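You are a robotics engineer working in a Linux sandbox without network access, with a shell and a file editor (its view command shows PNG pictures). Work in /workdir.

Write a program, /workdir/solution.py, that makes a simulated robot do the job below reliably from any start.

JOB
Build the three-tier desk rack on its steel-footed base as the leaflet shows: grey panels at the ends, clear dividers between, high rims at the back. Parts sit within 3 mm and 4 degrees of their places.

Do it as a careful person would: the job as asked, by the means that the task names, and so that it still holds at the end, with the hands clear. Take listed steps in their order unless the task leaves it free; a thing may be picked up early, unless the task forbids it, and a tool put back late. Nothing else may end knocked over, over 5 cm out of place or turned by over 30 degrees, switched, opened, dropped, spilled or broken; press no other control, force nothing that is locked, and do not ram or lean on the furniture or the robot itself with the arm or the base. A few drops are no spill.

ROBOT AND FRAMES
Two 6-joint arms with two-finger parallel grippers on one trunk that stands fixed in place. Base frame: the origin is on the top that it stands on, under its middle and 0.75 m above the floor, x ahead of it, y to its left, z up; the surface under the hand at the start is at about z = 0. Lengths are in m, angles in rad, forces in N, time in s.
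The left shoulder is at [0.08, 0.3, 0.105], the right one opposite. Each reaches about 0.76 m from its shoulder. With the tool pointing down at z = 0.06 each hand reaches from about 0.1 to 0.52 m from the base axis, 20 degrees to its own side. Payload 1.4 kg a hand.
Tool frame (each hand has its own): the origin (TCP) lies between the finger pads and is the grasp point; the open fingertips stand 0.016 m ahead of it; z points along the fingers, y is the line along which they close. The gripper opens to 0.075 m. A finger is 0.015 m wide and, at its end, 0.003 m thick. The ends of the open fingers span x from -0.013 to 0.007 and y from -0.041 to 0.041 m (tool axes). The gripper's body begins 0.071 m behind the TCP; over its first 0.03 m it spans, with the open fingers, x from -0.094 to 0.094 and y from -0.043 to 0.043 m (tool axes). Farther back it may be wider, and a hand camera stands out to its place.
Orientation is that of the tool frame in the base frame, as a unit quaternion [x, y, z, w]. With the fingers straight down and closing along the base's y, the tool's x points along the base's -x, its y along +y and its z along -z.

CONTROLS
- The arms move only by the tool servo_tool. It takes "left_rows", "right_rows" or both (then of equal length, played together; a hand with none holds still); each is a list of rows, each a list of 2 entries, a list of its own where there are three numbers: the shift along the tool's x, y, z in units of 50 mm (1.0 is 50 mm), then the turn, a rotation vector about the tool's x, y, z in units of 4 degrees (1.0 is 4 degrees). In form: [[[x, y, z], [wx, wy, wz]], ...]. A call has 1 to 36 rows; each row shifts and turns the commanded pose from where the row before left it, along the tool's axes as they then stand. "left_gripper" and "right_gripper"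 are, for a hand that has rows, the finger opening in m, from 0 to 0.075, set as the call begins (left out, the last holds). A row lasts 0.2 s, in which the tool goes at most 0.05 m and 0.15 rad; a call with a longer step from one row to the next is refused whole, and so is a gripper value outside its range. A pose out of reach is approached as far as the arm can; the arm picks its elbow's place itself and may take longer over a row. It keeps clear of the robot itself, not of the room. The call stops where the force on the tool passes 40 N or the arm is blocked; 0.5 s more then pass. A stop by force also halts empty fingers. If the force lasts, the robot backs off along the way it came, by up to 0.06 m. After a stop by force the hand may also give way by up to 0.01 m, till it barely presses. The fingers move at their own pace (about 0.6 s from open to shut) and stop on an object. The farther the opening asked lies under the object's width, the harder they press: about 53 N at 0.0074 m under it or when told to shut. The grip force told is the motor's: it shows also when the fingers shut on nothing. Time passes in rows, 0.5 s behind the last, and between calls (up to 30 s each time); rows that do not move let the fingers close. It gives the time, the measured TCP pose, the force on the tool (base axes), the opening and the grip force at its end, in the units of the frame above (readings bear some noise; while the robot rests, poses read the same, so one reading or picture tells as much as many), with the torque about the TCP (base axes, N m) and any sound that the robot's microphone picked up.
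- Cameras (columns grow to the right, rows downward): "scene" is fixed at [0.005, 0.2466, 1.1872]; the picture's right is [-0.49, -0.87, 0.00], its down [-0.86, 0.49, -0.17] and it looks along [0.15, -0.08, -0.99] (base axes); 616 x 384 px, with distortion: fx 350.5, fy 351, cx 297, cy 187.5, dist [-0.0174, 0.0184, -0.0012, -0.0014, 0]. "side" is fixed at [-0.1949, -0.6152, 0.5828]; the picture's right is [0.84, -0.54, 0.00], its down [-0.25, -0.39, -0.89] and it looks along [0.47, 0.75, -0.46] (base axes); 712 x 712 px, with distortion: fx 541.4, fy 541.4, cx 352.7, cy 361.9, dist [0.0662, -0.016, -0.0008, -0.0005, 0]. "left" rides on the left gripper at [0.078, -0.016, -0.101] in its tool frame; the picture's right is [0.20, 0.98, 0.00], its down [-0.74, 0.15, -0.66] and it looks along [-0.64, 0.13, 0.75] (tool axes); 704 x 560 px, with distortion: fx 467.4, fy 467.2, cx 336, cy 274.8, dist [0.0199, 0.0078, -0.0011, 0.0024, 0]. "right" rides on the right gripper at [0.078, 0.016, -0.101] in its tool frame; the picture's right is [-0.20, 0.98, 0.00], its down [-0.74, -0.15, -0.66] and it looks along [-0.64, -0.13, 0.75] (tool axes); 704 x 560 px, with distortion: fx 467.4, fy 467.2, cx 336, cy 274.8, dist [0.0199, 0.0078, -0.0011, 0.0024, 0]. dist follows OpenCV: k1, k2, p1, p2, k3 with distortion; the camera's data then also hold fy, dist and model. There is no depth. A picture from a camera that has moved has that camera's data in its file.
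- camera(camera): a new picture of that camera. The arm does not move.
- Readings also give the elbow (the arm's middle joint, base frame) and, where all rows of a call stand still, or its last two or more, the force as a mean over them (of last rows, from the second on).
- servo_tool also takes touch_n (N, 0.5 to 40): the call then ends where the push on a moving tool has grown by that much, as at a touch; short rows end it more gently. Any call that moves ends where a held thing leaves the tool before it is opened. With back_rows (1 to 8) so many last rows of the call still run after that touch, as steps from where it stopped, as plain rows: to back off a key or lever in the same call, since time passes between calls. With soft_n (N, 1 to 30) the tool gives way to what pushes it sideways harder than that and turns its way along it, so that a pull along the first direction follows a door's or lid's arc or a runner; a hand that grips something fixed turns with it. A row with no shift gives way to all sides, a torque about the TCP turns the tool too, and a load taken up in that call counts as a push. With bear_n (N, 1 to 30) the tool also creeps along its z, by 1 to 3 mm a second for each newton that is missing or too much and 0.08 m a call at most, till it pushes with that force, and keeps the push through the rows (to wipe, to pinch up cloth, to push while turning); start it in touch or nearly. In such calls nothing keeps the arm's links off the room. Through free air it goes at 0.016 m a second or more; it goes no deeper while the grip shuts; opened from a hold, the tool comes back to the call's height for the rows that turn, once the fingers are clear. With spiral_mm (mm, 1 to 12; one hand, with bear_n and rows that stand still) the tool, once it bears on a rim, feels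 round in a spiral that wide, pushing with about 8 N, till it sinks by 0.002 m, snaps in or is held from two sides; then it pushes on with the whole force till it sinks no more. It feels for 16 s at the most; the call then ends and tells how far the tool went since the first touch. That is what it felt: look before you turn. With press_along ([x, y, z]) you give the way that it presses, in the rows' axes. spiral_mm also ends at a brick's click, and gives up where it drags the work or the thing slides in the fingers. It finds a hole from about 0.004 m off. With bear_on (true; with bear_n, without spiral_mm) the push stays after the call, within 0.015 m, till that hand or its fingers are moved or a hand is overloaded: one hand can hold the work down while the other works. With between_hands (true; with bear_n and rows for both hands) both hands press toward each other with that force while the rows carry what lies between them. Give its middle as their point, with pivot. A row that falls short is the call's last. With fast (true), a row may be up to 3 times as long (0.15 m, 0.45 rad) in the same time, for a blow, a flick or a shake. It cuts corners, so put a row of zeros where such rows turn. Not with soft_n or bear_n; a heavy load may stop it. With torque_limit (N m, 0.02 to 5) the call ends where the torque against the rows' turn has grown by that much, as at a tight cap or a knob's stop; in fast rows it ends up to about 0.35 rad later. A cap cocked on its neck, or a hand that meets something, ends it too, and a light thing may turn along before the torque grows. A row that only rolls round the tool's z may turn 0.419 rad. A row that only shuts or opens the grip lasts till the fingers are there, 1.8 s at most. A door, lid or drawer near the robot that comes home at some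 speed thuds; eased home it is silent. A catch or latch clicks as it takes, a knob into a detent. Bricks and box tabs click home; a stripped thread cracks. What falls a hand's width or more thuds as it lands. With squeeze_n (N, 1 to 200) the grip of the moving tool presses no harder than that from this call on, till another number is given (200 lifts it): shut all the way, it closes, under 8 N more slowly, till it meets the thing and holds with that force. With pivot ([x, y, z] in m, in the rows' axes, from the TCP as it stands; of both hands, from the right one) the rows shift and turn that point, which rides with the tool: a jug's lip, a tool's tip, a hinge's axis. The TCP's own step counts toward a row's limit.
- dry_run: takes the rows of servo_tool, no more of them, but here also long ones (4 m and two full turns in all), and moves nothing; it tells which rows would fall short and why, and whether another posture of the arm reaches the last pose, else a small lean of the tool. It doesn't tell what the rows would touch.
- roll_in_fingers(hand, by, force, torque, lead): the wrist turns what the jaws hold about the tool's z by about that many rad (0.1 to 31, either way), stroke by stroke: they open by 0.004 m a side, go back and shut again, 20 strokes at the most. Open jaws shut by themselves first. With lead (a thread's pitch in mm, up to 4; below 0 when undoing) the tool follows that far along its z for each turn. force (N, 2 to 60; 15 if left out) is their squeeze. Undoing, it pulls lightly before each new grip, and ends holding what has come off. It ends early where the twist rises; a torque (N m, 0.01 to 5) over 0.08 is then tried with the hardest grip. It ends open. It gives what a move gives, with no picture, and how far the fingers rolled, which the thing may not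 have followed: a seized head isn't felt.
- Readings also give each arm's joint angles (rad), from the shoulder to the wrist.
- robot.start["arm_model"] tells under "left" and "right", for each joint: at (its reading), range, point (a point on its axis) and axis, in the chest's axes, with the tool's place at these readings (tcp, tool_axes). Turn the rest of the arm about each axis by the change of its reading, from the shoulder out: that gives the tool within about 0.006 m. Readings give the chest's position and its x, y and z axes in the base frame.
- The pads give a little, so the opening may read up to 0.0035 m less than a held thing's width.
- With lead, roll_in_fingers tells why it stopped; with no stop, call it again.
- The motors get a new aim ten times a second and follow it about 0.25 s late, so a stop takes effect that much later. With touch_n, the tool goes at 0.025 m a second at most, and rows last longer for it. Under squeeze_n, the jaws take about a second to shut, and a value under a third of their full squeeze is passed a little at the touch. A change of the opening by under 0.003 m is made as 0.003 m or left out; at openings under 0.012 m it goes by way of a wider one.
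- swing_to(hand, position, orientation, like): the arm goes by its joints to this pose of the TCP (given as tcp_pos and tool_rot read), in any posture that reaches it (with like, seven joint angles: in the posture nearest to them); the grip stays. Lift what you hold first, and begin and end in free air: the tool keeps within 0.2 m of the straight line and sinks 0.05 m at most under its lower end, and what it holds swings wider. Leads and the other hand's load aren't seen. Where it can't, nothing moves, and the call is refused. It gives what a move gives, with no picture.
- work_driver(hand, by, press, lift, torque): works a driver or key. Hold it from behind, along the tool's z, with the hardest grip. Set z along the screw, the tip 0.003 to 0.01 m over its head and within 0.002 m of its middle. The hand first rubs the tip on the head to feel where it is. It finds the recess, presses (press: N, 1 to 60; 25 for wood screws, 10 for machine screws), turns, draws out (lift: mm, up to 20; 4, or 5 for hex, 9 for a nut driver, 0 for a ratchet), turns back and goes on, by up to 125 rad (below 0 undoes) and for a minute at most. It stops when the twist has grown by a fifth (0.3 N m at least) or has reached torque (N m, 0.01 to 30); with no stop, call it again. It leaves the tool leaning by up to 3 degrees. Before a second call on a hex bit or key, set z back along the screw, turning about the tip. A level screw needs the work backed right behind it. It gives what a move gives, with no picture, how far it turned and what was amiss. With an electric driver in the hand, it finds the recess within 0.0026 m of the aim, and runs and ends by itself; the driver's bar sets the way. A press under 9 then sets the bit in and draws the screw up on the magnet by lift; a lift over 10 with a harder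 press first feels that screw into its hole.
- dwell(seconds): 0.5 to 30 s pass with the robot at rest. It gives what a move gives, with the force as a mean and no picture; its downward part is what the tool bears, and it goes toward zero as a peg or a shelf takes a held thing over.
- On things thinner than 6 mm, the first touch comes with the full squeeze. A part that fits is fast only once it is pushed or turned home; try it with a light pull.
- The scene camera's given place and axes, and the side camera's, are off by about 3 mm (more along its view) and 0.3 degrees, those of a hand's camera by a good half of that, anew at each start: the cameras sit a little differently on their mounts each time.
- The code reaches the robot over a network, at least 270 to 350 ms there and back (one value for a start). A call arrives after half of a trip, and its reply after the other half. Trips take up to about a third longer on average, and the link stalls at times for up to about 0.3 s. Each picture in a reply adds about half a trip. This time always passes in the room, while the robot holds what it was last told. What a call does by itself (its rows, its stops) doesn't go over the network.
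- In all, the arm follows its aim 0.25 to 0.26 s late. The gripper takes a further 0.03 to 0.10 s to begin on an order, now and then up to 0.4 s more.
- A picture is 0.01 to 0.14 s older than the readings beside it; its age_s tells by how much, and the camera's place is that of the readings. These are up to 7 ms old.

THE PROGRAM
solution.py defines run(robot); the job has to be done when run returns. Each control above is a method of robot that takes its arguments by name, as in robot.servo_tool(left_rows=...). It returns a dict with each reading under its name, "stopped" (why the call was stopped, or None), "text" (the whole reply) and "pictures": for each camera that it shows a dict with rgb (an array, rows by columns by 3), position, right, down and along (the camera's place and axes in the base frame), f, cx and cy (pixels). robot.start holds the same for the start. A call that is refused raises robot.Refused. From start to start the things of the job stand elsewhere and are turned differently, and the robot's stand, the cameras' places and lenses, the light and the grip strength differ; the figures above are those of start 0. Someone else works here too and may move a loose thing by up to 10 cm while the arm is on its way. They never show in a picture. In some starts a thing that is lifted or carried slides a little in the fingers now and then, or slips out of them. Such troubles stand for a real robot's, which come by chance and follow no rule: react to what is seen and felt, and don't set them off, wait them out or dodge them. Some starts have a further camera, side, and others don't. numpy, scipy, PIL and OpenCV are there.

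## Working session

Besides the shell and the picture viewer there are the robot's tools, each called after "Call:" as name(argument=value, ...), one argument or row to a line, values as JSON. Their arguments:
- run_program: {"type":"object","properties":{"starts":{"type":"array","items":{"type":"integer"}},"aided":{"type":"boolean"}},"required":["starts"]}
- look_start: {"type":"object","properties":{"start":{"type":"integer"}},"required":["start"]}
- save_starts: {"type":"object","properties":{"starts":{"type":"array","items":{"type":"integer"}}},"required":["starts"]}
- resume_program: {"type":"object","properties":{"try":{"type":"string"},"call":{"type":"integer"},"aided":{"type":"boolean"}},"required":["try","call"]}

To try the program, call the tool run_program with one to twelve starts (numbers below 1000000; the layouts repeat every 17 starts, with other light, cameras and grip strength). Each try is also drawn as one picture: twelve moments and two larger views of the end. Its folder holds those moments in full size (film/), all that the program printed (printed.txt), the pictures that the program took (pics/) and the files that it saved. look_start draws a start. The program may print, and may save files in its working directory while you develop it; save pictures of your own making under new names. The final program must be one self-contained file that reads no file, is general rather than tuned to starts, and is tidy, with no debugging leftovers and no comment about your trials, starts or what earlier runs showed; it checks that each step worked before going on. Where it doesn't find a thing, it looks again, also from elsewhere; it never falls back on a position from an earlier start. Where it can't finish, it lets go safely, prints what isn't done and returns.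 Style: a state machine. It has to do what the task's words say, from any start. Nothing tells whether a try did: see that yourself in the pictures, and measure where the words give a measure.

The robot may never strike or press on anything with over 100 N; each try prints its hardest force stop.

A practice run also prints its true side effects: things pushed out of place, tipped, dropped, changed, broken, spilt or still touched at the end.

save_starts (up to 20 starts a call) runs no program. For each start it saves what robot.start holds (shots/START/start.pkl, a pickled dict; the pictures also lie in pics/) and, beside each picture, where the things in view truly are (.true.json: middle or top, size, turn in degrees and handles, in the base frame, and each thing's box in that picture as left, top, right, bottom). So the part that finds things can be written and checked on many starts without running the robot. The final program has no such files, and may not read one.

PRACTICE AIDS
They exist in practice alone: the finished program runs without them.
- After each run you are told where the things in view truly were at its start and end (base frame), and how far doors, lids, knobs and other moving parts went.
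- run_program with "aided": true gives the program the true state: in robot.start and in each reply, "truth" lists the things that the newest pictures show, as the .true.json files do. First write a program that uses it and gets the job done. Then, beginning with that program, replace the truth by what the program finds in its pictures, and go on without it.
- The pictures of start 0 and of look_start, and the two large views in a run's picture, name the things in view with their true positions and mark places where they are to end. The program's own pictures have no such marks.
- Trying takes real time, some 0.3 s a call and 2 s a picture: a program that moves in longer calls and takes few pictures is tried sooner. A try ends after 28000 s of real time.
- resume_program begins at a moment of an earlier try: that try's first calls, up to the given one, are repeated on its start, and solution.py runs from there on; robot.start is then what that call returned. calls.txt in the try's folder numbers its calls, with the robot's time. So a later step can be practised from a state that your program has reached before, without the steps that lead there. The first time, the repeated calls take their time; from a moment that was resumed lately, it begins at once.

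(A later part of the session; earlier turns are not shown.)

Call:
run_program(
  starts=[2,7,52,54,55,56,59,61,65,68,81,84],
  aided=true,
)

```text
start 2: the program ran to its end; ended at 954 s after 304 calls; force stops 0; side effects: none; picture: runs/014_start2/film.png
truly, at the start (base frame, m): rack base middle [0.233, 0.358, 0.029], turned -84.0 degrees; grey end panel middle [0.293, 0.135, 0.055], turned -90.0 degrees; clear rack divider middle [0.293, 0.091, 0.055], turned -90.0 degrees; grey end panel middle [0.293, 0.047, 0.055], turned -90.0 degrees; black rack shelf middle [0.184, 0.707, 0.025], turned -76.0 degrees; grey end panel middle [0.293, 0.003, 0.055], turned -90.0 degrees; clear rack divider middle [0.293, -0.041, 0.055], turned -90.0 degrees; grey end panel middle [0.293, -0.085, 0.055], turned -90.0 degrees; black rack shelf middle [0.544, 0.551, 0.025], turned -142.0 degrees; leaflet middle [0.627, 0.13, 0.133], turned -90.0 degrees
truly, at the end (base frame, m): rack base middle [0.326, 0.259, 0.029], turned 155.0 degrees; grey end panel middle [0.214, 0.313, 0.171], turned -25.0 degrees; clear rack divider middle [0.359, 0.245, 0.171], turned -25.0 degrees; grey end panel middle [0.438, 0.207, 0.069], turned -25.0 degrees; black rack shelf middle [0.326, 0.26, 0.135], turned 155.0 degrees; grey end panel middle [0.438, 0.207, 0.171], turned -25.0 degrees; grey end panel middle [0.214, 0.312, 0.069], turned -25.0 degrees; black rack shelf middle [0.326, 0.26, 0.237], turned 155.0 degrees; leaflet middle [0.627, 0.13, 0.133], turned -90.0 degrees
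The rack is built.

start 7: the program ran to its end; ended at 1004 s after 337 calls; force stops 0; side effects: none; picture: runs/014_start7/film.png
truly, at the start (base frame, m): rack base middle [0.262, 0.348, 0.029], turned 73.0 degrees; grey end panel middle [0.293, 0.135, 0.055], turned -90.0 degrees; clear rack divider middle [0.293, 0.091, 0.055], turned -90.0 degrees; grey end panel middle [0.293, 0.047, 0.055], turned -90.0 degrees; black rack shelf middle [0.132, 0.702, 0.025], turned -103.0 degrees; grey end panel middle [0.293, 0.003, 0.055], turned -90.0 degrees; clear rack divider middle [0.293, -0.041, 0.055], turned -90.0 degrees; grey end panel middle [0.293, -0.085, 0.055], turned -90.0 degrees; black rack shelf middle [0.426, 0.724, 0.025], turned -167.0 degrees; leaflet middle [0.57, 0.053, 0.133], turned -102.0 degrees
truly, at the end (base frame, m): rack base middle [0.312, 0.24, 0.029], turned -18.0 degrees; grey end panel middle [0.43, 0.2, 0.171], turned -18.0 degrees; clear rack divider middle [0.278, 0.251, 0.171], turned -18.0 degrees; grey end panel middle [0.43, 0.201, 0.069], turned -18.0 degrees; black rack shelf middle [0.312, 0.239, 0.237], turned -18.0 degrees; grey end panel middle [0.194, 0.279, 0.171], turned -18.0 degrees; clear rack divider middle [0.278, 0.251, 0.069], turned -18.0 degrees; grey end panel middle [0.195, 0.279, 0.069], turned -18.0 degrees; black rack shelf middle [0.312, 0.24, 0.135], turned -18.0 degrees; leaflet middle [0.57, 0.053, 0.133], turned -102.0 degrees
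The rack is built.

start 52: the program ran to its end; ended at 942 s after 319 calls; force stops 0; side effects: none; picture: runs/014_start52/film.png
truly, at the start (base frame, m): rack base middle [0.213, 0.114, 0.029], turned -79.0 degrees; grey end panel middle [0.243, -0.115, 0.055], turned -90.0 degrees; clear rack divider middle [0.243, -0.159, 0.055], turned -90.0 degrees; grey end panel middle [0.243, -0.203, 0.055], turned -90.0 degrees; black rack shelf middle [0.156, 0.528, 0.025], turned -83.0 degrees; grey end panel middle [0.243, -0.247, 0.055], turned -90.0 degrees; clear rack divider middle [0.243, -0.291, 0.055], turned -90.0 degrees; grey end panel middle [0.243, -0.335, 0.055], turned -90.0 degrees; black rack shelf middle [0.467, 0.403, 0.025], turned -91.0 degrees; leaflet middle [0.53, -0.068, 0.133], turned -101.0 degrees
truly, at the end (base frame, m): rack base middle [0.231, 0.043, 0.029], turned 145.0 degrees; clear rack divider middle [0.26, 0.022, 0.171], turned -35.0 degrees; grey end panel middle [0.333, -0.028, 0.171], turned -35.0 degrees; black rack shelf middle [0.231, 0.043, 0.135], turned 145.0 degrees; grey end panel middle [0.129, 0.114, 0.069], turned -35.0 degrees; clear rack divider middle [0.26, 0.022, 0.069], turned -35.0 degrees; grey end panel middle [0.332, -0.029, 0.069], turned -35.0 degrees; black rack shelf middle [0.231, 0.043, 0.237], turned 145.0 degrees; leaflet middle [0.53, -0.068, 0.133], turned -101.0 degrees
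The rack is built.

start 54: the program ran to its end; ended at 1060 s after 400 calls; force stops 0; side effects: none; picture: runs/014_start54/film.png
truly, at the start (base frame, m): rack base middle [0.295, 0.242, 0.029], turned 136.0 degrees; grey end panel middle [0.293, 0.035, 0.055], turned -90.0 degrees; clear rack divider middle [0.293, -0.009, 0.055], turned -90.0 degrees; grey end panel middle [0.293, -0.053, 0.055], turned -90.0 degrees; black rack shelf middle [0.152, 0.574, 0.025], turned -45.0 degrees; grey end panel middle [0.293, -0.097, 0.055], turned -90.0 degrees; clear rack divider middle [0.293, -0.141, 0.055], turned -90.0 degrees; grey end panel middle [0.293, -0.185, 0.055], turned -90.0 degrees; black rack shelf middle [0.429, 0.627, 0.025], turned -104.0 degrees; leaflet middle [0.584, -0.049, 0.133], turned -94.0 degrees
truly, at the end (base frame, m): rack base middle [0.312, 0.189, 0.029], turned 138.0 degrees; grey end panel middle [0.22, 0.271, 0.171], turned -41.0 degrees; grey end panel middle [0.406, 0.107, 0.171], turned -41.0 degrees; black rack shelf middle [0.313, 0.189, 0.135], turned 139.0 degrees; grey end panel middle [0.22, 0.271, 0.069], turned -42.0 degrees; clear rack divider middle [0.34, 0.165, 0.069], turned -42.0 degrees; black rack shelf middle [0.313, 0.189, 0.237], turned 139.0 degrees
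The rack is built.

start 55: the program ran to its end; ended at 479 s after 76 calls; force stops 0; side effects: none; picture: runs/014_start55/film.png
truly, at the start (base frame, m): rack base middle [0.243, 0.134, 0.029], turned -70.0 degrees; grey end panel middle [0.243, -0.115, 0.055], turned -90.0 degrees; clear rack divider middle [0.243, -0.159, 0.055], turned -90.0 degrees; grey end panel middle [0.243, -0.203, 0.055], turned -90.0 degrees; black rack shelf middle [0.162, 0.561, 0.025], turned 132.0 degrees; grey end panel middle [0.243, -0.247, 0.055], turned -90.0 degrees; clear rack divider middle [0.243, -0.291, 0.055], turned -90.0 degrees; grey end panel middle [0.243, -0.335, 0.055], turned -90.0 degrees; black rack shelf middle [0.475, 0.388, 0.025], turned 88.0 degrees; leaflet middle [0.517, -0.102, 0.133], turned -94.0 degrees
truly, at the end (base frame, m): rack base middle [0.243, 0.134, 0.029], turned -70.0 degrees; grey end panel middle [0.243, -0.115, 0.055], turned -90.0 degrees; clear rack divider middle [0.243, -0.159, 0.055], turned -90.0 degrees; grey end panel middle [0.243, -0.203, 0.055], turned -90.0 degrees; black rack shelf middle [0.256, 0.493, 0.025], turned 69.0 degrees; grey end panel middle [0.243, -0.247, 0.055], turned -90.0 degrees; clear rack divider middle [0.243, -0.291, 0.055], turned -90.0 degrees; grey end panel middle [0.243, -0.335, 0.055], turned -90.0 degrees; black rack shelf middle [0.475, 0.388, 0.025], turned 88.0 degrees; leaflet middle [0.517, -0.102, 0.133], turned -94.0 degrees
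Setback in choose: no arm reaches for the grey panel
Setback in choose: no arm reaches for the grey panel
Setback in choose: no arm reaches for the grey panel
Not done; not in place: shelf, shelf, grey panel, clear divider, grey panel, grey panel, clear divider, grey panel

start 56: the program ran to its end; ended at 972 s after 325 calls; force stops 0; side effects: none; picture: runs/014_start56/film.png
truly, at the start (base frame, m): rack base middle [0.25, 0.034, 0.029], turned 82.0 degrees; grey end panel middle [0.293, -0.165, 0.055], turned -90.0 degrees; clear rack divider middle [0.293, -0.209, 0.055], turned -90.0 degrees; grey end panel middle [0.293, -0.253, 0.055], turned -90.0 degrees; black rack shelf middle [0.185, 0.385, 0.025], turned -91.0 degrees; grey end panel middle [0.293, -0.297, 0.055], turned -90.0 degrees; clear rack divider middle [0.293, -0.341, 0.055], turned -90.0 degrees; grey end panel middle [0.293, -0.385, 0.055], turned -90.0 degrees; black rack shelf middle [0.482, 0.365, 0.025], turned 87.0 degrees; leaflet middle [0.539, -0.212, 0.133], turned -85.0 degrees
truly, at the end (base frame, m): rack base middle [0.239, 0.039, 0.029], turned 131.0 degrees; grey end panel middle [0.159, 0.133, 0.171], turned -49.0 degrees; grey end panel middle [0.158, 0.133, 0.069], turned -49.0 degrees; black rack shelf middle [0.24, 0.039, 0.237], turned 131.0 degrees; grey end panel middle [0.321, -0.054, 0.171], turned -49.0 degrees; black rack shelf middle [0.24, 0.039, 0.135], turned 131.0 degrees; leaflet middle [0.539, -0.212, 0.133], turned -85.0 degrees
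Setback in grasp: the shelf has left the fingers
The rack is built.

start 59: the program ran to its end; ended at 946 s after 309 calls; force stops 0; side effects: none; picture: runs/014_start59/film.png
truly, at the start (base frame, m): rack base middle [0.225, 0.201, 0.029], turned 82.0 degrees; grey end panel middle [0.243, -0.065, 0.055], turned -90.0 degrees; clear rack divider middle [0.243, -0.109, 0.055], turned -90.0 degrees; grey end panel middle [0.243, -0.153, 0.055], turned -90.0 degrees; black rack shelf middle [0.162, 0.569, 0.025], turned 79.0 degrees; grey end panel middle [0.243, -0.197, 0.055], turned -90.0 degrees; clear rack divider middle [0.243, -0.241, 0.055], turned -90.0 degrees; grey end panel middle [0.243, -0.285, 0.055], turned -90.0 degrees; black rack shelf middle [0.416, 0.496, 0.025], turned 163.0 degrees; leaflet middle [0.515, -0.176, 0.133], turned -79.0 degrees
truly, at the end (base frame, m): rack base middle [0.311, 0.108, 0.029], turned 4.0 degrees; grey end panel middle [0.435, 0.118, 0.171], turned -175.0 degrees; clear rack divider middle [0.276, 0.105, 0.171], turned 5.0 degrees; grey end panel middle [0.435, 0.118, 0.069], turned -176.0 degrees; black rack shelf middle [0.311, 0.108, 0.135], turned 5.0 degrees; grey end panel middle [0.188, 0.098, 0.171], turned 5.0 degrees; clear rack divider middle [0.276, 0.105, 0.069], turned 5.0 degrees; grey end panel middle [0.188, 0.098, 0.069], turned 5.0 degrees; black rack shelf middle [0.311, 0.108, 0.237], turned 5.0 degrees; leaflet middle [0.515, -0.176, 0.133], turned -79.0 degrees
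The rack is built.

start 61: the program ran to its end; ended at 1447 s after 587 calls; force stops 0; side effects: none; picture: runs/014_start61/film.png
truly, at the start (base frame, m): rack base middle [0.219, -0.094, 0.029], turned -177.0 degrees; grey end panel middle [0.293, -0.365, 0.055], turned -90.0 degrees; clear rack divider middle [0.293, -0.409, 0.055], turned -90.0 degrees; grey end panel middle [0.293, -0.453, 0.055], turned -90.0 degrees; black rack shelf middle [0.229, 0.175, 0.025], turned 96.0 degrees; grey end panel middle [0.293, -0.497, 0.055], turned -90.0 degrees; clear rack divider middle [0.293, -0.541, 0.055], turned -90.0 degrees; grey end panel middle [0.293, -0.585, 0.055], turned -90.0 degrees; black rack shelf middle [0.515, 0.083, 0.025], turned 90.0 degrees; leaflet middle [0.505, -0.498, 0.133], turned -100.0 degrees
truly, at the end (base frame, m): rack base middle [0.212, -0.121, 0.029], turned -45.0 degrees; grey end panel middle [0.3, -0.208, 0.069], turned -45.0 degrees; grey end panel middle [0.299, -0.209, 0.171], turned -45.0 degrees; black rack shelf middle [0.211, -0.122, 0.237], turned -45.0 degrees; grey end panel middle [0.123, -0.034, 0.069], turned -45.0 degrees; black rack shelf middle [0.211, -0.122, 0.135], turned -45.0 degrees; leaflet middle [0.505, -0.498, 0.133], turned -100.0 degrees
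Setback in seat: the shelf does not go in
Setback in seat: the shelf does not go in
The rack is built.

start 65: the program ran to its end; ended at 1439 s after 463 calls; force stops 0; side effects: none; picture: runs/014_start65/film.png
truly, at the start (base frame, m): rack base middle [0.331, -0.135, 0.029], turned -92.0 degrees; grey end panel middle [0.293, -0.365, 0.055], turned -90.0 degrees; clear rack divider middle [0.293, -0.409, 0.055], turned -90.0 degrees; grey end panel middle [0.293, -0.453, 0.055], turned -90.0 degrees; black rack shelf middle [0.188, 0.098, 0.025], turned -88.0 degrees; grey end panel middle [0.293, -0.497, 0.055], turned -90.0 degrees; clear rack divider middle [0.293, -0.541, 0.055], turned -90.0 degrees; grey end panel middle [0.293, -0.585, 0.055], turned -90.0 degrees; black rack shelf middle [0.399, 0.223, 0.025], turned -83.0 degrees; leaflet middle [0.562, -0.493, 0.133], turned -97.0 degrees
truly, at the end (base frame, m): rack base middle [0.412, -0.122, 0.029], turned 163.0 degrees; clear rack divider middle [0.446, -0.132, 0.069], turned -17.0 degrees; grey end panel middle [0.293, -0.085, 0.171], turned -17.0 degrees; black rack shelf middle [0.412, -0.121, 0.135], turned 163.0 degrees; grey end panel middle [0.531, -0.157, 0.069], turned -17.0 degrees; clear rack divider middle [0.446, -0.132, 0.171], turned -17.0 degrees; grey end panel middle [0.53, -0.157, 0.171], turned -17.0 degrees; black rack shelf middle [0.412, -0.122, 0.237], turned 163.0 degrees; leaflet middle [0.562, -0.493, 0.133], turned -97.0 degrees
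Setback in grasp: the shelf has left the fingers
Setback in seat: the shelf does not go in
Setback in seat: the shelf does not go in
The rack is built.

start 68: the simulator could not run this start; take another

start 81: the simulator could not run this start; take another

start 84: the program ran to its end; ended at 852 s after 263 calls; force stops 0; side effects: none; picture: runs/014_start84/film.png
truly, at the start (base frame, m): rack base middle [0.346, 0.317, 0.029], turned -93.0 degrees; grey end panel middle [0.293, 0.135, 0.055], turned -90.0 degrees; clear rack divider middle [0.293, 0.091, 0.055], turned -90.0 degrees; grey end panel middle [0.293, 0.047, 0.055], turned -90.0 degrees; black rack shelf middle [0.135, 0.607, 0.025], turned -101.0 degrees; grey end panel middle [0.293, 0.003, 0.055], turned -90.0 degrees; clear rack divider middle [0.293, -0.041, 0.055], turned -90.0 degrees; grey end panel middle [0.293, -0.085, 0.055], turned -90.0 degrees; black rack shelf middle [0.382, 0.699, 0.025], turned -37.0 degrees; leaflet middle [0.558, 0.124, 0.133], turned -82.0 degrees
truly, at the end (base frame, m): rack base middle [0.368, 0.403, 0.029], turned -123.0 degrees; grey end panel middle [0.436, 0.507, 0.069], turned -123.0 degrees; clear rack divider middle [0.387, 0.433, 0.171], turned -123.0 degrees; grey end panel middle [0.301, 0.299, 0.069], turned -123.0 degrees; black rack shelf middle [0.368, 0.403, 0.135], turned -123.0 degrees; grey end panel middle [0.301, 0.299, 0.171], turned -123.0 degrees; clear rack divider middle [0.388, 0.433, 0.069], turned -123.0 degrees; grey end panel middle [0.435, 0.507, 0.171], turned -123.0 degrees; black rack shelf middle [0.367, 0.403, 0.237], turned -123.0 degrees; leaflet middle [0.558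, 0.124, 0.133], turned -82.0 degrees
The rack is built.
```

```bash
cd /workdir; grep -h shades runs/014_start*/log.txt | cut -c1-230; for s in 2 7 52 54 55 56 59 61 65 84; do echo -n "$s: "; tail -1 runs/014_start$s/log.txt | cut -c1-40 | tr '\n' ' '; grep -E '^==' runs/014_start$s/log.txt | awk '{c[$2]++}END{for(k in c) if (k ~ /approach|align|recover|choose|survey/) printf "%s:%d ",k,c[k]}'; echo " wide: $(grep -c 'wide fit taken' runs/014_start$s/log.txt)"; done; ls runs/014_start2/film
```

```text
   shades [('shelf', -1.0, 71), ('shelf', -0.94, 44), ('base', 1.0, 45), ('holde', 0.0, 0), ('grey ', -0.18, 2), ('clear', 0.35, 2), ('grey ', -0.25, 2), ('grey ', -0.02, 2), ('clear', 0.42, 2), ('grey ', 0.02, 2)]
   shades [('shelf', -1.0, 49), ('shelf', -1.0, 38), ('base', 1.0, 75), ('holde', 0.0, 0), ('grey ', 0.05, 2), ('clear', 0.43, 2), ('grey ', -0.11, 2), ('grey ', -0.25, 2), ('clear', 0.41, 2), ('grey ', -0.05, 2)]
   shades [('shelf', -0.31, 75), ('base', 1.0, 40), ('shelf', -1.0, 69), ('holde', 0.0, 0), ('grey ', 0.08, 2), ('clear', 0.34, 2), ('grey ', -0.19, 2), ('grey ', -0.38, 2), ('clear', 0.32, 2), ('grey ', -0.08, 2)]
   shades [('base', -1.0, 52), ('shelf', -1.0, 101), ('shelf', 0.0, 0), ('holde', 0.0, 0), ('grey ', -0.03, 2), ('clear', 0.48, 2), ('grey ', -0.06, 2), ('grey ', -0.17, 2), ('clear', 0.49, 2), ('grey ', 0.01, 2)]
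   shades [('base', -1.0, 52), ('shelf', -1.0, 101), ('shelf', 0.0, 0), ('holde', 0.0, 0), ('grey ', -0.03, 2), ('clear', 0.48, 2), ('grey ', -0.06, 2), ('grey ', -0.17, 2), ('clear', 0.49, 2), ('grey ', 0.01, 2)]
   shades [('base', -1.0, 52), ('shelf', -1.0, 101), ('shelf', 0.0, 0), ('holde', 0.0, 0), ('grey ', -0.03, 2), ('clear', 0.48, 2), ('grey ', -0.06, 2), ('grey ', -0.17, 2), ('clear', 0.49, 2), ('grey ', 0.01, 2)]
   shades [('base', -1.0, 52), ('shelf', -1.0, 101), ('shelf', 0.0, 0), ('holde', 0.0, 0), ('grey ', -0.03, 2), ('clear', 0.48, 2), ('grey ', -0.06, 2), ('grey ', -0.17, 2), ('clear', 0.49, 2), ('grey ', 0.01, 2)]
   shades [('shelf', -1.0, 75), ('shelf', -1.0, 67), ('base', 1.0, 68), ('holde', 0.0, 0), ('grey ', -0.15, 2), ('clear', 0.26, 2), ('grey ', -0.25, 2), ('grey ', -0.18, 2), ('clear', 0.35, 2), ('grey ', 0.08, 2)]
   shades [('shelf', -1.0, 75), ('shelf', -1.0, 67), ('base', 1.0, 68), ('holde', 0.0, 0), ('grey ', -0.15, 2), ('clear', 0.26, 2), ('grey ', -0.25, 2), ('grey ', -0.18, 2), ('clear', 0.35, 2), ('grey ', 0.08, 2)]
   shades [('shelf', -1.0, 75), ('shelf', -0.94, 37), ('base', 1.0, 52), ('holde', 0.0, 0), ('grey ', 0.07, 2), ('clear', 0.4, 2), ('grey ', -0.1, 2), ('grey ', -0.25, 2), ('clear', 0.29, 2), ('grey ', -0.22, 2)]
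   shades [('shelf', -1.0, 102), ('shelf', 0.0, 0), ('base', 1.0, 69), ('holde', 0.0, 0), ('grey ', -0.07, 2), ('clear', 0.54, 2), ('grey ', -0.04, 2), ('grey ', -0.03, 2), ('clear', 0.46, 2), ('grey ', -0.17, 2)]
   shades [('shelf', -1.0, 102), ('shelf', 0.0, 0), ('base', 1.0, 69), ('holde', 0.0, 0), ('grey ', -0.07, 2), ('clear', 0.54, 2), ('grey ', -0.04, 2), ('grey ', -0.03, 2), ('clear', 0.46, 2), ('grey ', -0.17, 2)]
   shades [('shelf', -1.0, 102), ('shelf', 0.0, 0), ('base', 1.0, 69), ('holde', 0.0, 0), ('grey ', -0.07, 2), ('clear', 0.54, 2), ('grey ', -0.04, 2), ('grey ', -0.03, 2), ('clear', 0.46, 2), ('grey ', -0.17, 2)]
   shades [('shelf', -1.0, 72), ('shelf', -0.8, 10), ('base', 1.0, 71), ('holde', 0.0, 0), ('grey ', -0.21, 2), ('clear', 0.29, 2), ('grey ', -0.11, 2), ('grey ', 0.03, 2), ('clear', 0.29, 2), ('grey ', -0.11, 2)]
   shades [('shelf', -1.0, 72), ('shelf', -0.8, 10), ('base', 1.0, 71), ('holde', 0.0, 0), ('grey ', -0.21, 2), ('clear', 0.29, 2), ('grey ', -0.11, 2), ('grey ', 0.03, 2), ('clear', 0.29, 2), ('grey ', -0.11, 2)]
   shades [('shelf', -1.0, 72), ('shelf', -0.8, 10), ('base', 1.0, 71), ('holde', 0.0, 0), ('grey ', -0.21, 2), ('clear', 0.29, 2), ('grey ', -0.11, 2), ('grey ', 0.03, 2), ('clear', 0.29, 2), ('grey ', -0.11, 2)]
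   shades [('shelf', -1.0, 72), ('shelf', -0.8, 10), ('base', 1.0, 71), ('holde', 0.0, 0), ('grey ', -0.21, 2), ('clear', 0.29, 2), ('grey ', -0.11, 2), ('grey ', 0.03, 2), ('clear', 0.29, 2), ('grey ', -0.11, 2)]
   shades [('shelf', -0.79, 75), ('base', 1.0, 75), ('shelf', -1.0, 79), ('holde', 0.0, 0), ('grey ', -0.21, 2), ('clear', 0.32, 2), ('grey ', -0.24, 2), ('grey ', -0.04, 2), ('clear', 0.44, 2), ('grey ', 0.03, 2)]
   shades [('shelf', -0.99, 74), ('shelf', -0.95, 75), ('base', 1.0, 71), ('holde', 0.0, 0), ('grey ', -0.01, 2), ('clear', 0.43, 2), ('grey ', -0.1, 2), ('grey ', -0.17, 2), ('clear', 0.39, 2), ('grey ', -0.02, 2)]
2: real 1973.4551558494568 rss 272 align:9 survey:1 choose:10 approach:9  wide: 1
7: real 1982.774600982666 rss 253 align:9 survey:1 choose:12 approach:11  wide: 1
52: real 1906.9257442951202 rss 268 align:9 survey:1 choose:10 approach:10  wide: 6
54: real 2122.025866985321 rss 258 align:11 survey:1 choose:10 approach:9  wide: 2
55: real 1455.8641736507416 rss 255 survey:1 choose:5 approach:1 recover:3  wide: 0
56: real 2081.9810678958893 rss 248 align:8 survey:1 choose:11 approach:10 recover:1  wide: 2
59: real 1976.8521418571472 rss 279 align:8 survey:1 choose:11 approach:10  wide: 0
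61: real 2843.034218788147 rss 250 align:18 survey:1 choose:15 approach:12 recover:2  wide: 0
65: real 2924.6914908885956 rss 250 align:18 survey:1 choose:15 approach:12 recover:3  wide: 2
84: real 1706.3252184391022 rss 243 align:8 survey:1 choose:11 approach:10  wide: 0
00_0s.png
01_21s.png
02_68s.png
03_101s.png
04_173s.png
05_255s.png
06_319s.png
07_401s.png
08_498s.png
09_627s.png
10_785s.png
11_954s.png
```

View /workdir/runs/014_start84/film.png

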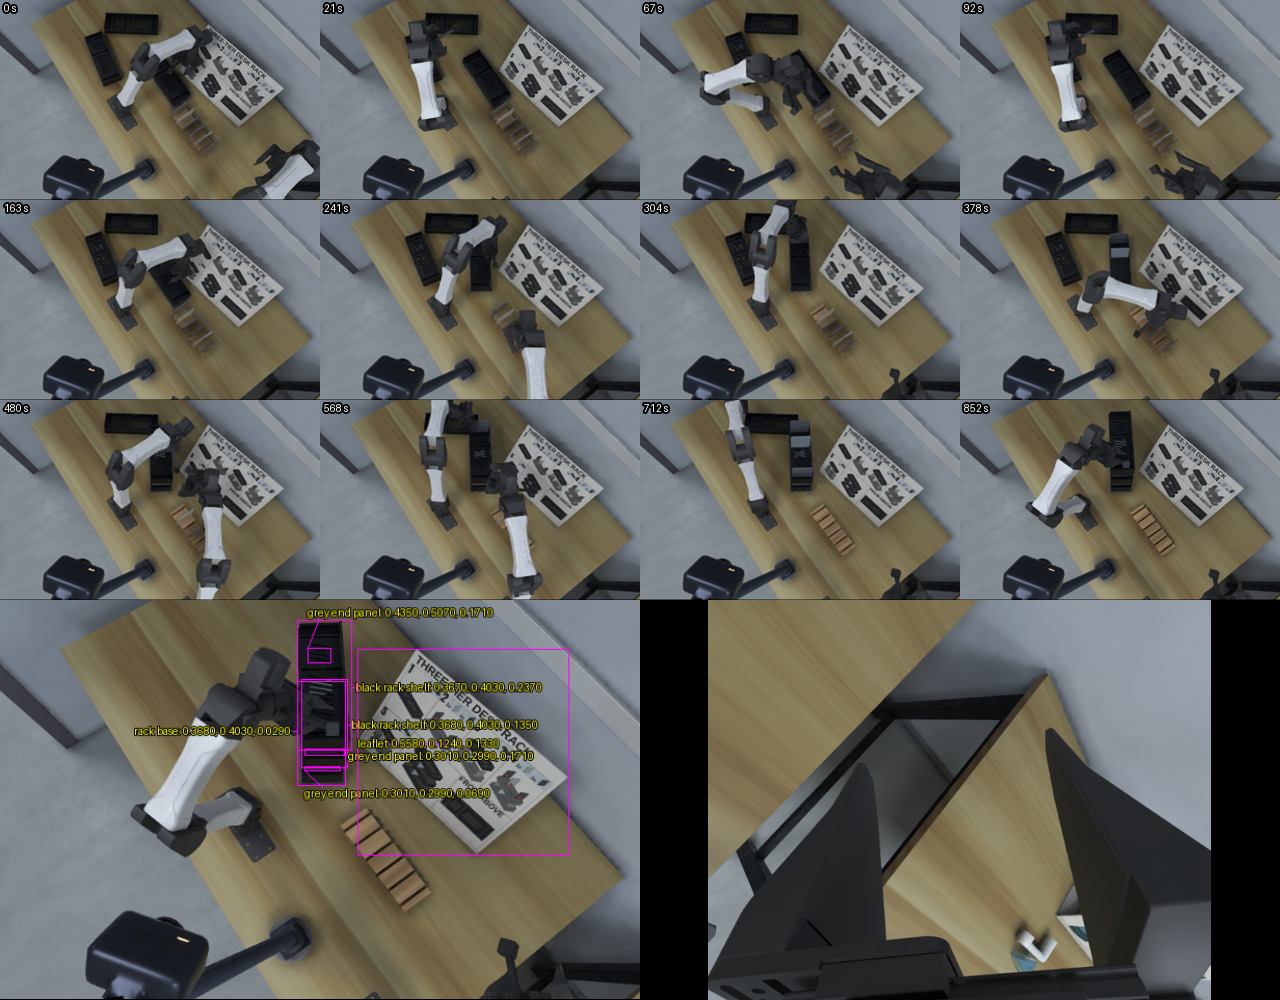

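```bash
cd /workdir; wc -l src/*.py; ls runs | tail -30; cat dev/build.sh
```

```text
   194 src/a_geometry.py
   102 src/b_shapes.py
   228 src/c_vision.py
   177 src/d_world.py
   267 src/e_arm.py
   274 src/f_route.py
   243 src/g_plan.py
   136 src/h_survey.py
   502 src/i_machine.py
  2123 total
010_start5
010_start9
011_start0
011_start14
011_start3
012_start2
012_start43
012_start51
012_start52
012_start54
012_start55
012_start56
012_start59
012_start61
012_start63
012_start65
012_start7
013_start0
013_start14
013_start3
014_start2
014_start52
014_start54
014_start55
014_start56
014_start59
014_start61
014_start65
014_start7
014_start84
#!/bin/sh
# build.sh extra files...  -> solution.py
cd /workdir; cat src/[a-z]_*.py "$@" > solution.py; python -c "import ast;ast.parse(open('/workdir/solution.py').read())"
```

```bash
cd /workdir; cat src/i_machine.py | head -420
```

```text
# ---------------------------------------------------------------- looking for things

NUDGE = sigmas([10, 10, 0], [0, 0, 3])
SLIDE = sigmas([3, 0.1, 3], [0.7, 4, 0.3])
ASKEW = sigmas([1.5, 1.5, 4], [2, 2, 1])
CHARTED = sigmas([12, 12, 5], [0.3, 0.3, 4])
SHOVED = sigmas([18, 18, 1], [0.3, 0.3, 6])
SHOVES = [frame([0.05 * (i + j / 2), 0.043 * j, 0])
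          for i, j in itertools.product(range(-2, 3), repeat=2) if abs(i + j) < 3]
NEAR, FAR = 0.22, 0.38


class Eyes:
    """Takes pictures, and keeps what is believed of the things in step with them."""

    def __init__(self, world):
        self.world, self.fixed = world, [name for name in world.cameras if name not in SIDES]

    def look(self, name, *wanted, loose=None):
        """Takes a picture and learns from it; returns the fits by thing."""
        return self.study(self.world.picture(name), wanted, loose)

    def study(self, picture, wanted=(), loose=None, ignored=None):
        """Fits all that stands on the table, then the wanted parts singly. Wanted things may
        have been nudged or have slid in the fingers; a loose one may sit askew."""
        world, fits = self.world, {}
        for thing in world.things:
            if thing.parent is None and thing is not ignored:
                slack = (NUDGE, np.eye(4)) if set(thing.family()) & set(wanted) else None
                fits[thing] = world.see(picture, thing.family(), slack)
        for thing in wanted:
            if isinstance(thing.parent, Arm):
                fits[thing] = world.see(picture, [thing], (SLIDE, inv(thing.pose)))
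            elif thing.parent:
                fits[thing] = world.see(picture, [thing], (ASKEW, np.eye(4)) if thing is loose else None)
        picture.eye = world.cameras[picture.name].where()
        return fits

    def watch(self, arms, things, afresh=False, nearest=NEAR):
        """Takes one of the arms to where its camera sees the things best, and returns it."""
        views = [(*viewpoint(arm, things, afresh, nearest), arm) for arm in arms if not arm.load]
        return next((arm for joints, _, arm in sorted(views, key=lambda view: view[1])
                     if joints is not None and go(arm, joints)), None)

    def confirm(self, thing):
        """Looks for a part from up to three good places; tells whether it was seen."""
        for afresh in (False, True, True):
            arm = self.watch(self.world.arms.values(), [thing], afresh)
            if arm and self.look(arm.side, thing, loose=thing)[thing].found():
                return True
        return False

    def locate(self, thing, guesses, sigma, pictures):
        """Gives a thing the one of some guessed poses that fits the pictures best."""
        trials = []
        for guess in guesses:
            thing.put(guess, sigma)
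            trials.append((guess, [self.world.fit(picture, thing.family()) for picture in pictures]))
        guess, fits = max(trials, key=lambda trial: sum(fit.evidence() for fit in trial[1]))
        thing.put(guess, sigma)
        return max(fits, key=Fit.evidence)

    def seek(self, thing):
        """Looks from afar for a thing that may have been moved; tells whether it was found."""
        world, last = self.world, thing.pose
        for afresh in (False, True):
            arm = self.watch(world.arms.values(), thing.family(), afresh, FAR)
            pictures = [world.picture(name) for name in self.fixed + ([arm.side] if arm else [])]
            for picture in pictures:
                self.study(picture, ignored=thing)
            fit = self.locate(thing, [shove @ last for shove in SHOVES], SHOVED, pictures)
            if fit.found() and fit.score > 0.55:
                world.accept(fit)
                for picture in pictures:
                    world.see(picture, thing.family())
                return True
            thing.put(last, CHARTED)
        return False

    def face(self, thing, pictures):
        """Turns a thing half round if it fits the pictures better so; tells how clear that is."""
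        scores = []
        for _ in range(2):
            thing.put(thing.pose @ HALF_TURN, CHARTED)
            scores.append(sum(self.world.fit(picture, thing.family()).score for picture in pictures))
        if scores[0] > scores[1]:
            thing.put(thing.pose @ HALF_TURN, CHARTED)
        return abs(scores[0] - scores[1])

    def place(self, wanted, chart, fixed):
        """Gives each wanted thing its likeliest place by a chart and the fixed cameras' pictures."""
        world = self.world
        unplaced, world.lost = world.lost, list(wanted)
        for thing in wanted:
            guesses = chart.candidates(thing.shape, world.things)[:6 if thing.shape is HOLDER else 1]
            guesses += [thing.pose] * (thing.shape is HOLDER and thing not in unplaced)
            if not guesses:
                continue
            world.lost.remove(thing)
            thing.put(lift(guesses[0], 0.004), CHARTED)
            if thing.shape in (SHELF, BASE):
                self.face(thing, fixed)
            else:
                if guesses[1:]:
                    self.locate(thing, guesses, CHARTED, fixed[-len(self.fixed):])
                thing.rest()
            for picture in fixed:
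                world.see(picture, thing.family())

    def examine(self, thing, afresh):
        """A close picture that shows a thing, or None; and whether it shows how it is turned."""
        world, family = self.world, thing.family()
        arm = self.watch(world.arms.values(), family[1:] or family, afresh)
        if arm is None:
            return None, False
        picture = world.picture(arm.side)
        self.study(picture, ignored=thing)
        if thing.shape is HOLDER:
            self.locate(thing, thing.pose @ frame(np.outer([0, -0.044, 0.044], X)), CHARTED, [picture])
        plain = self.face(thing, [picture]) > 0.05
        found = world.see(picture, family, (NUDGE, np.eye(4))).found()
        picture.eye = world.cameras[arm.side].where()
        return picture if found else None, plain


# ---------------------------------------------------------------- the job

ROUGHLY = sigmas(1.5, 1)
ENTRY = {PANEL: 0.0157, SHELF: 0.008}
LEADING_EDGE = {PANEL: frame(-0.049 * Z), SHELF: np.eye(4), BASE: np.eye(4)}
CLOSELY = {PANEL: sigmas([0.8, 1.2, 2], [1, 1.2, 0.8]), SHELF: sigmas([0.8, 1, 2], [1, 0.6, 0.4]),
           BASE: sigmas(2, 1)}
WIGGLE = np.array([(2.5, 0), (-2.5, 0), (-2.5, -2), (4.5, -2), (4.5, 1), (-4.5, 1), (0, 0)]) / 1000
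RAISED = np.array([0, -0.25, 1.65, 1.35, 0, 0])
MOST_TRIES, MOST_ATTEMPTS = 4, 14


class Builder:
    """The state machine: each state is a method that returns the next one, or None at the end."""

    def __init__(self, robot):
        self.world = world = World(robot)
        self.eyes = Eyes(world)
        self.trays = [world.add("shelf", SHELF, np.eye(4), CHARTED) for _ in range(3)]
        self.leaflet = world.add("leaflet", LEAFLET, np.eye(4), CHARTED)
        self.holder = world.add("holder", HOLDER, np.eye(4), CHARTED)
        self.panels = [world.add("panel", PANEL, place, sigmas([0.7, 0.7, 0.3], [0.4, 0.8, 0.4]),
                                 self.holder) for place in HOLDER_PLACES]
        for rank, panel in enumerate(self.panels):
            panel.grey = rank >= 2
        world.lost = self.trays + [self.leaflet, self.holder]
        self.shades, self.unverified = {}, []
        self.base, self.sited, self.move, self.observers = None, False, None, []
        self.tries = 0          # to seat the present part
        self.attempts = 0       # plans and setbacks since the rack last grew
        self.rechecked = False  # whether the things of the present move were sought and found

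    def work(self):
        state = self.begin
        while state:
            try:
                state = state()
            except (Trouble, self.world.robot.Refused) as trouble:
                print(f"Setback in {state.__name__}: {trouble}")
                self.attempts += 1
                state = self.recover if self.attempts < 1.5 * MOST_ATTEMPTS else self.give_up

    # ------------------------------------------------------------ how things stand

    def rack(self):
        """The trays that are in place, from the base up."""
        return [thing for thing in self.base.family() if thing.shape is not PANEL]

    def free_seats(self, tray):
        taken = [panel.pose[0, 3] for panel in self.panels if panel.parent is tray]
        return [i for i, seat in enumerate(SEATS) if all(abs(x - seat[0, 3]) > 0.03 for x in taken)]

    def lose(self, thing):
        """Forgets where a thing is, and raises the alarm."""
        thing.move_under(None, CHARTED)
        self.world.lost.append(thing)
        raise Trouble(f"the {thing.name} is not where it should be")

    def expect(self, name, *wanted):
        """Tells whether a new picture shows the wanted things; it is a setback if what they
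        stand on is plainly not there."""
        fits = self.eyes.look(name, *wanted)
        for root in (thing.root() for thing in wanted):
            if root.parent is None and fits[root].missing() and not self.rechecked:
                raise Trouble(f"the {root.name} is not where it was")
        return all(fits[thing].found() for thing in wanted)

    def sort_panels(self):
        """Takes the lightest panels in the holder for the clear ones; tells if that is plain."""
        shade = {panel: np.mean(self.shades[panel] or 0) for panel in self.holder.family()[1:]}
        panels, clear = sorted(shade, key=shade.get, reverse=True), sum(not p.grey for p in shade)
        for rank, panel in enumerate(panels):
            panel.grey = rank >= clear
            panel.name = "grey panel" if panel.grey else "clear divider"
        return clear in (0, len(panels)) or (all(self.shades[panel] for panel in panels)
                                             and shade[panels[clear - 1]] > shade[panels[clear]] + 0.1)

    def verify(self, thing):
        """Looks closely at a thing, from up to three places, till it is plain what it is."""
        seen = False
        self.shades.update({member: [] for member in thing.family()})
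        for afresh in (False, True, True):
            picture, plain = self.eyes.examine(thing, afresh)
            if picture and thing is self.holder:
                for panel, values in lightness(picture, thing.family()[1:]).items():
                    self.shades[panel] += values
                plain = self.sort_panels()
            elif picture:
                self.shades[thing] += values_on(picture, tones(picture)[..., 0], thing, LEDGE)
            seen = seen or picture is not None
            if picture and plain:
                break
        return seen

    # ------------------------------------------------------------ handling

    def held_at(self, height, aside=(0, 0)):
        """Arguments for a glide that brings the held thing to a height over its place."""
        thing = self.move.thing
        pose = lift(self.move.target() @ frame(np.r_[aside, 0]), height)
        return pose @ inv(thing.pose), thing.pose @ LEADING_EDGE[thing.shape], CLOSELY[thing.shape]

    def push(self, depth):
        """Lowers the held thing straight down, and aims so far under its place."""
        move, thing, arm = self.move, self.move.thing, self.move.arm
        goal = lift(arm.where(), -move.misses()[:, 2].mean() - depth)
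        arm.glide(goal, *self.held_at(0)[1:], step=0.003, rest=2, free=False)
        thing.loosen(0.2 * SLIDE, inv(thing.pose))

    def observe(self):
        for name in self.observers:
            self.eyes.look(name, self.move.support, self.move.thing)

    def fall(self):
        """Takes it that the thing has fallen straight down: on a place of its move, or the table."""
        move, thing = self.move, self.move.thing
        move.arm.load, at = None, thing.where()
        for place, support in (move.origin, (move.place, move.support)):
            if support and norm((support.where() @ place - at)[:2, 3]) < 0.04:
                return thing.put(place, (1 if thing.shape is PANEL else 3) * ASKEW, support)
        thing.put(frame(np.r_[at[:2, 3], -thing.corners()[0, 2]], heading(at) * Z), CHARTED)
        if thing.shape is PANEL:
            self.world.lost.append(thing)

    def lay_down(self, arm):
        """Lowers what a hand holds onto whatever is under it, and takes it as left there."""
        if arm.load and arm.pinches():
            depths = np.arange(0, 0.5, 0.003)
            spheres = place_balls(lift(arm.load.where(), -depths), LOAD_BALLS[arm.load.shape])
            gaps = np.minimum(box_gaps(spheres, surroundings(self.world, [arm.load])), heights(spheres))
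            arm.follow(arm.line(lift(arm.where(), -depths[(gaps <= 0).argmax()]), 0.005), free=False)
        if arm.load:
            arm.load.move_under(None, CHARTED)
        arm.load = None

    def draw_back(self, arm):
        """Lifts a hand out from among the things, with its fingers open unless it holds one."""
        if not arm.load and arm.opening < OPENING:
            arm.set_fingers(OPENING)
        hand = coarse_balls(arm, arm.joints())[BALLS_TO_HAND:]
        if box_gaps(hand, surroundings(self.world, [arm.load])) < 0:
            rise(arm, PANEL)

    # ------------------------------------------------------------ states

    def begin(self):
        """Draws both hands up and back from whatever may stand around them."""
        for arm in self.world.arms.values():
            arm.follow(np.linspace(arm.joints(), RAISED, 10)[1:], rest=0, free=False)
        return self.survey

    def survey(self):
        """Looks over the whole table for what has no known place: with the fixed cameras while
        the arms swing aside, then with the hands' cameras."""
        world, wanted, chart, fixed = self.world, list(self.world.lost), Chart(), []
        arms = [arm for arm in world.arms.values() if not arm.load]
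        self.unverified += [thing for thing in wanted if thing not in self.unverified + [self.leaflet]]
        for pan in (1.2, -0.55):
            for arm in arms:
                go_lookout(arm, pan)
            for name in self.eyes.fixed:
                fixed.append(world.picture(name))
                chart.add(fixed[-1])
        self.eyes.place(wanted, chart, fixed)
        for arm, pan in itertools.product(arms, (-0.55, 0.35, 1.2)):
            if go_lookout(arm, pan):
                picture = world.picture(arm.side)
                world.bear_on(picture)
                self.eyes.study(picture)
                chart.add(picture)
        self.eyes.place(wanted, chart, fixed)
        if world.lost:
            raise Trouble(f"the {world.lost[0].name} is nowhere to be seen")
        return self.identify

    def identify(self):
        """Finds out how each tray is turned, which is the base, and which panels are clear."""
        while self.unverified:
            if not self.verify(self.unverified[0]):
                self.lose(self.unverified[0])
            self.unverified.pop(0)
        if self.base is None:
            self.base = max(self.trays, key=lambda tray: np.mean(self.shades[tray] or -1))
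            self.base.name, self.base.shape = "base", BASE
        for tray in self.trays:
            if tray.parent is None:
                tray.rest()
        return self.choose

    def choose(self):
        """Picks the next move in the leaflet's order, unless the present one is not over."""
        world, rack, move = self.world, self.rack(), self.move
        panels = [panel for panel in self.panels if panel not in self.base.family()]
        shelves = [shelf for shelf in self.trays if shelf not in rack]
        self.tries, self.attempts = 0, self.attempts + 1
        if move and move.arm.load:
            return self.carry
        if self.attempts >= MOST_ATTEMPTS and shelves:
            return self.give_up
        if move and move.support and move.thing.parent is move.support and not move.made():
            return self.approach
        if not shelves:
            return self.finish
        if not self.sited:
            self.move = Sites(world, self.base, shelves, panels).move(0.03)
            self.sited = self.move is None
        if self.sited and self.free_seats(rack[-1]):
            self.move = next_panel(world, panels, rack[-1], self.free_seats(rack[-1]), len(shelves) - 1)
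        elif self.sited:
            self.move = next_shelf(world, shelves, rack[-1])
        if self.move.quality < -0.3:
            raise Trouble(f"no arm reaches for the {self.move.thing.name}")
        return self.approach

    def approach(self):
        """Brings the open fingers round the thing, looking on the way."""
        thing, arm, grip = self.move.thing, self.move.arm, self.move.grip
        arm.opening = OPENING
        if self.world.doubt(thing, arm).max() > 0.008 and self.eyes.watch([arm], [thing]):
            self.eyes.look(arm.side, thing)
        travel(arm, hover(arm, thing.where() @ grip, thing.shape))
        self.expect(arm.side, thing)
        arm.glide(lift(thing.where() @ grip, HOVER[thing.shape] - 0.005), np.eye(4), ROUGHLY)
        self.expect(arm.side, thing)
        arm.settle(thing.where() @ grip, np.eye(4), ROUGHLY)
        return self.grasp

    def grasp(self):
        thing, arm, grip = self.move.thing, self.move.arm, self.move.grip
        arm.set_fingers(0, 5)
        if not arm.pinches():
            raise Trouble(f"the fingers missed the {thing.name}")
        shift = twist(inv(arm.where()) @ thing.where() @ grip) * [1, 0, 1, 0, 1, 0]
        thing.put(untwist(shift) @ inv(grip), sigmas(0.2, 0.1), arm)
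        thing.loosen(sigmas([1.5, 0.3, 1.5], [1, 1, 0.5]), grip)
        arm.load = thing
        rise(arm, thing.shape)
        return self.carry

    def carry(self):
        """Looks how the thing hangs in the fingers, and brings it over its place."""
        move, thing, arm = self.move, self.move.thing, self.move.arm
        self.eyes.look(arm.side, thing)
        travel(arm, hover(arm, self.held_at(0)[0], thing.shape))
        thing.loosen(0.15 * SLIDE, inv(thing.pose))
        return self.align if move.support else self.set_down

    def set_down(self):
        """Sets a tray on the table."""
        self.eyes.look(self.move.arm.side, self.move.thing)
        self.move.arm.settle(*self.held_at(0.012), tries=2)
        self.push(0.005)
        return self.release

    def align(self):
        """Lines the thing up just over its slots, with further cameras if need be."""
        move, thing, arm = self.move, self.move.thing, self.move.arm

        def unsure():
            return self.world.doubt(thing, move.support)[:2].max() > 0.002

        self.observers, seen = [arm.side], self.expect(arm.side, move.support, thing)
        if thing.shape is SHELF or self.tries or not seen or unsure():
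            if self.eyes.watch([arm.other], [move.support, thing], self.tries > 1):
                self.observers.append(arm.other.side)
                self.expect(arm.other.side, move.support, thing)
            if unsure():
                self.observers += self.eyes.fixed
        for _ in range(5):
            near = abs(move.misses()[::2, :2]).max() < 0.005
            arm.settle(*self.held_at(ENTRY[thing.shape] + 0.006 if near else HOVER[thing.shape]))
            self.observe()
            if near and (abs(move.misses()[::2, :2]) < [0.0013, 0.002]).all():
                break
        return self.seat

    def seat(self):
        """Feels the thing into its slots and pushes it home."""
        move, thing, arm = self.move, self.move.thing, self.move.arm
        entry = ENTRY[thing.shape]
        arm.glide(*self.held_at(entry - 0.006), step=0.003, rest=2, free=False)
        if move.misses()[:, 2].mean() > entry - 0.003:
            tools = np.array([self.held_at(entry - 0.007, aside)[0] for aside in WIGGLE])
            arm.follow(arm.solve(tools).repeat(3, 0), free=False)
        for depth in (0.005, 0.009):
            if move.misses()[:, 2].mean() > entry - 0.002:
                break
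            self.push(depth)
            self.observe()
            if move.misses()[:, 2].max() < 0.0035:
                break
        if move.misses()[:, 2].max() < entry - 0.003:
            return self.release
```

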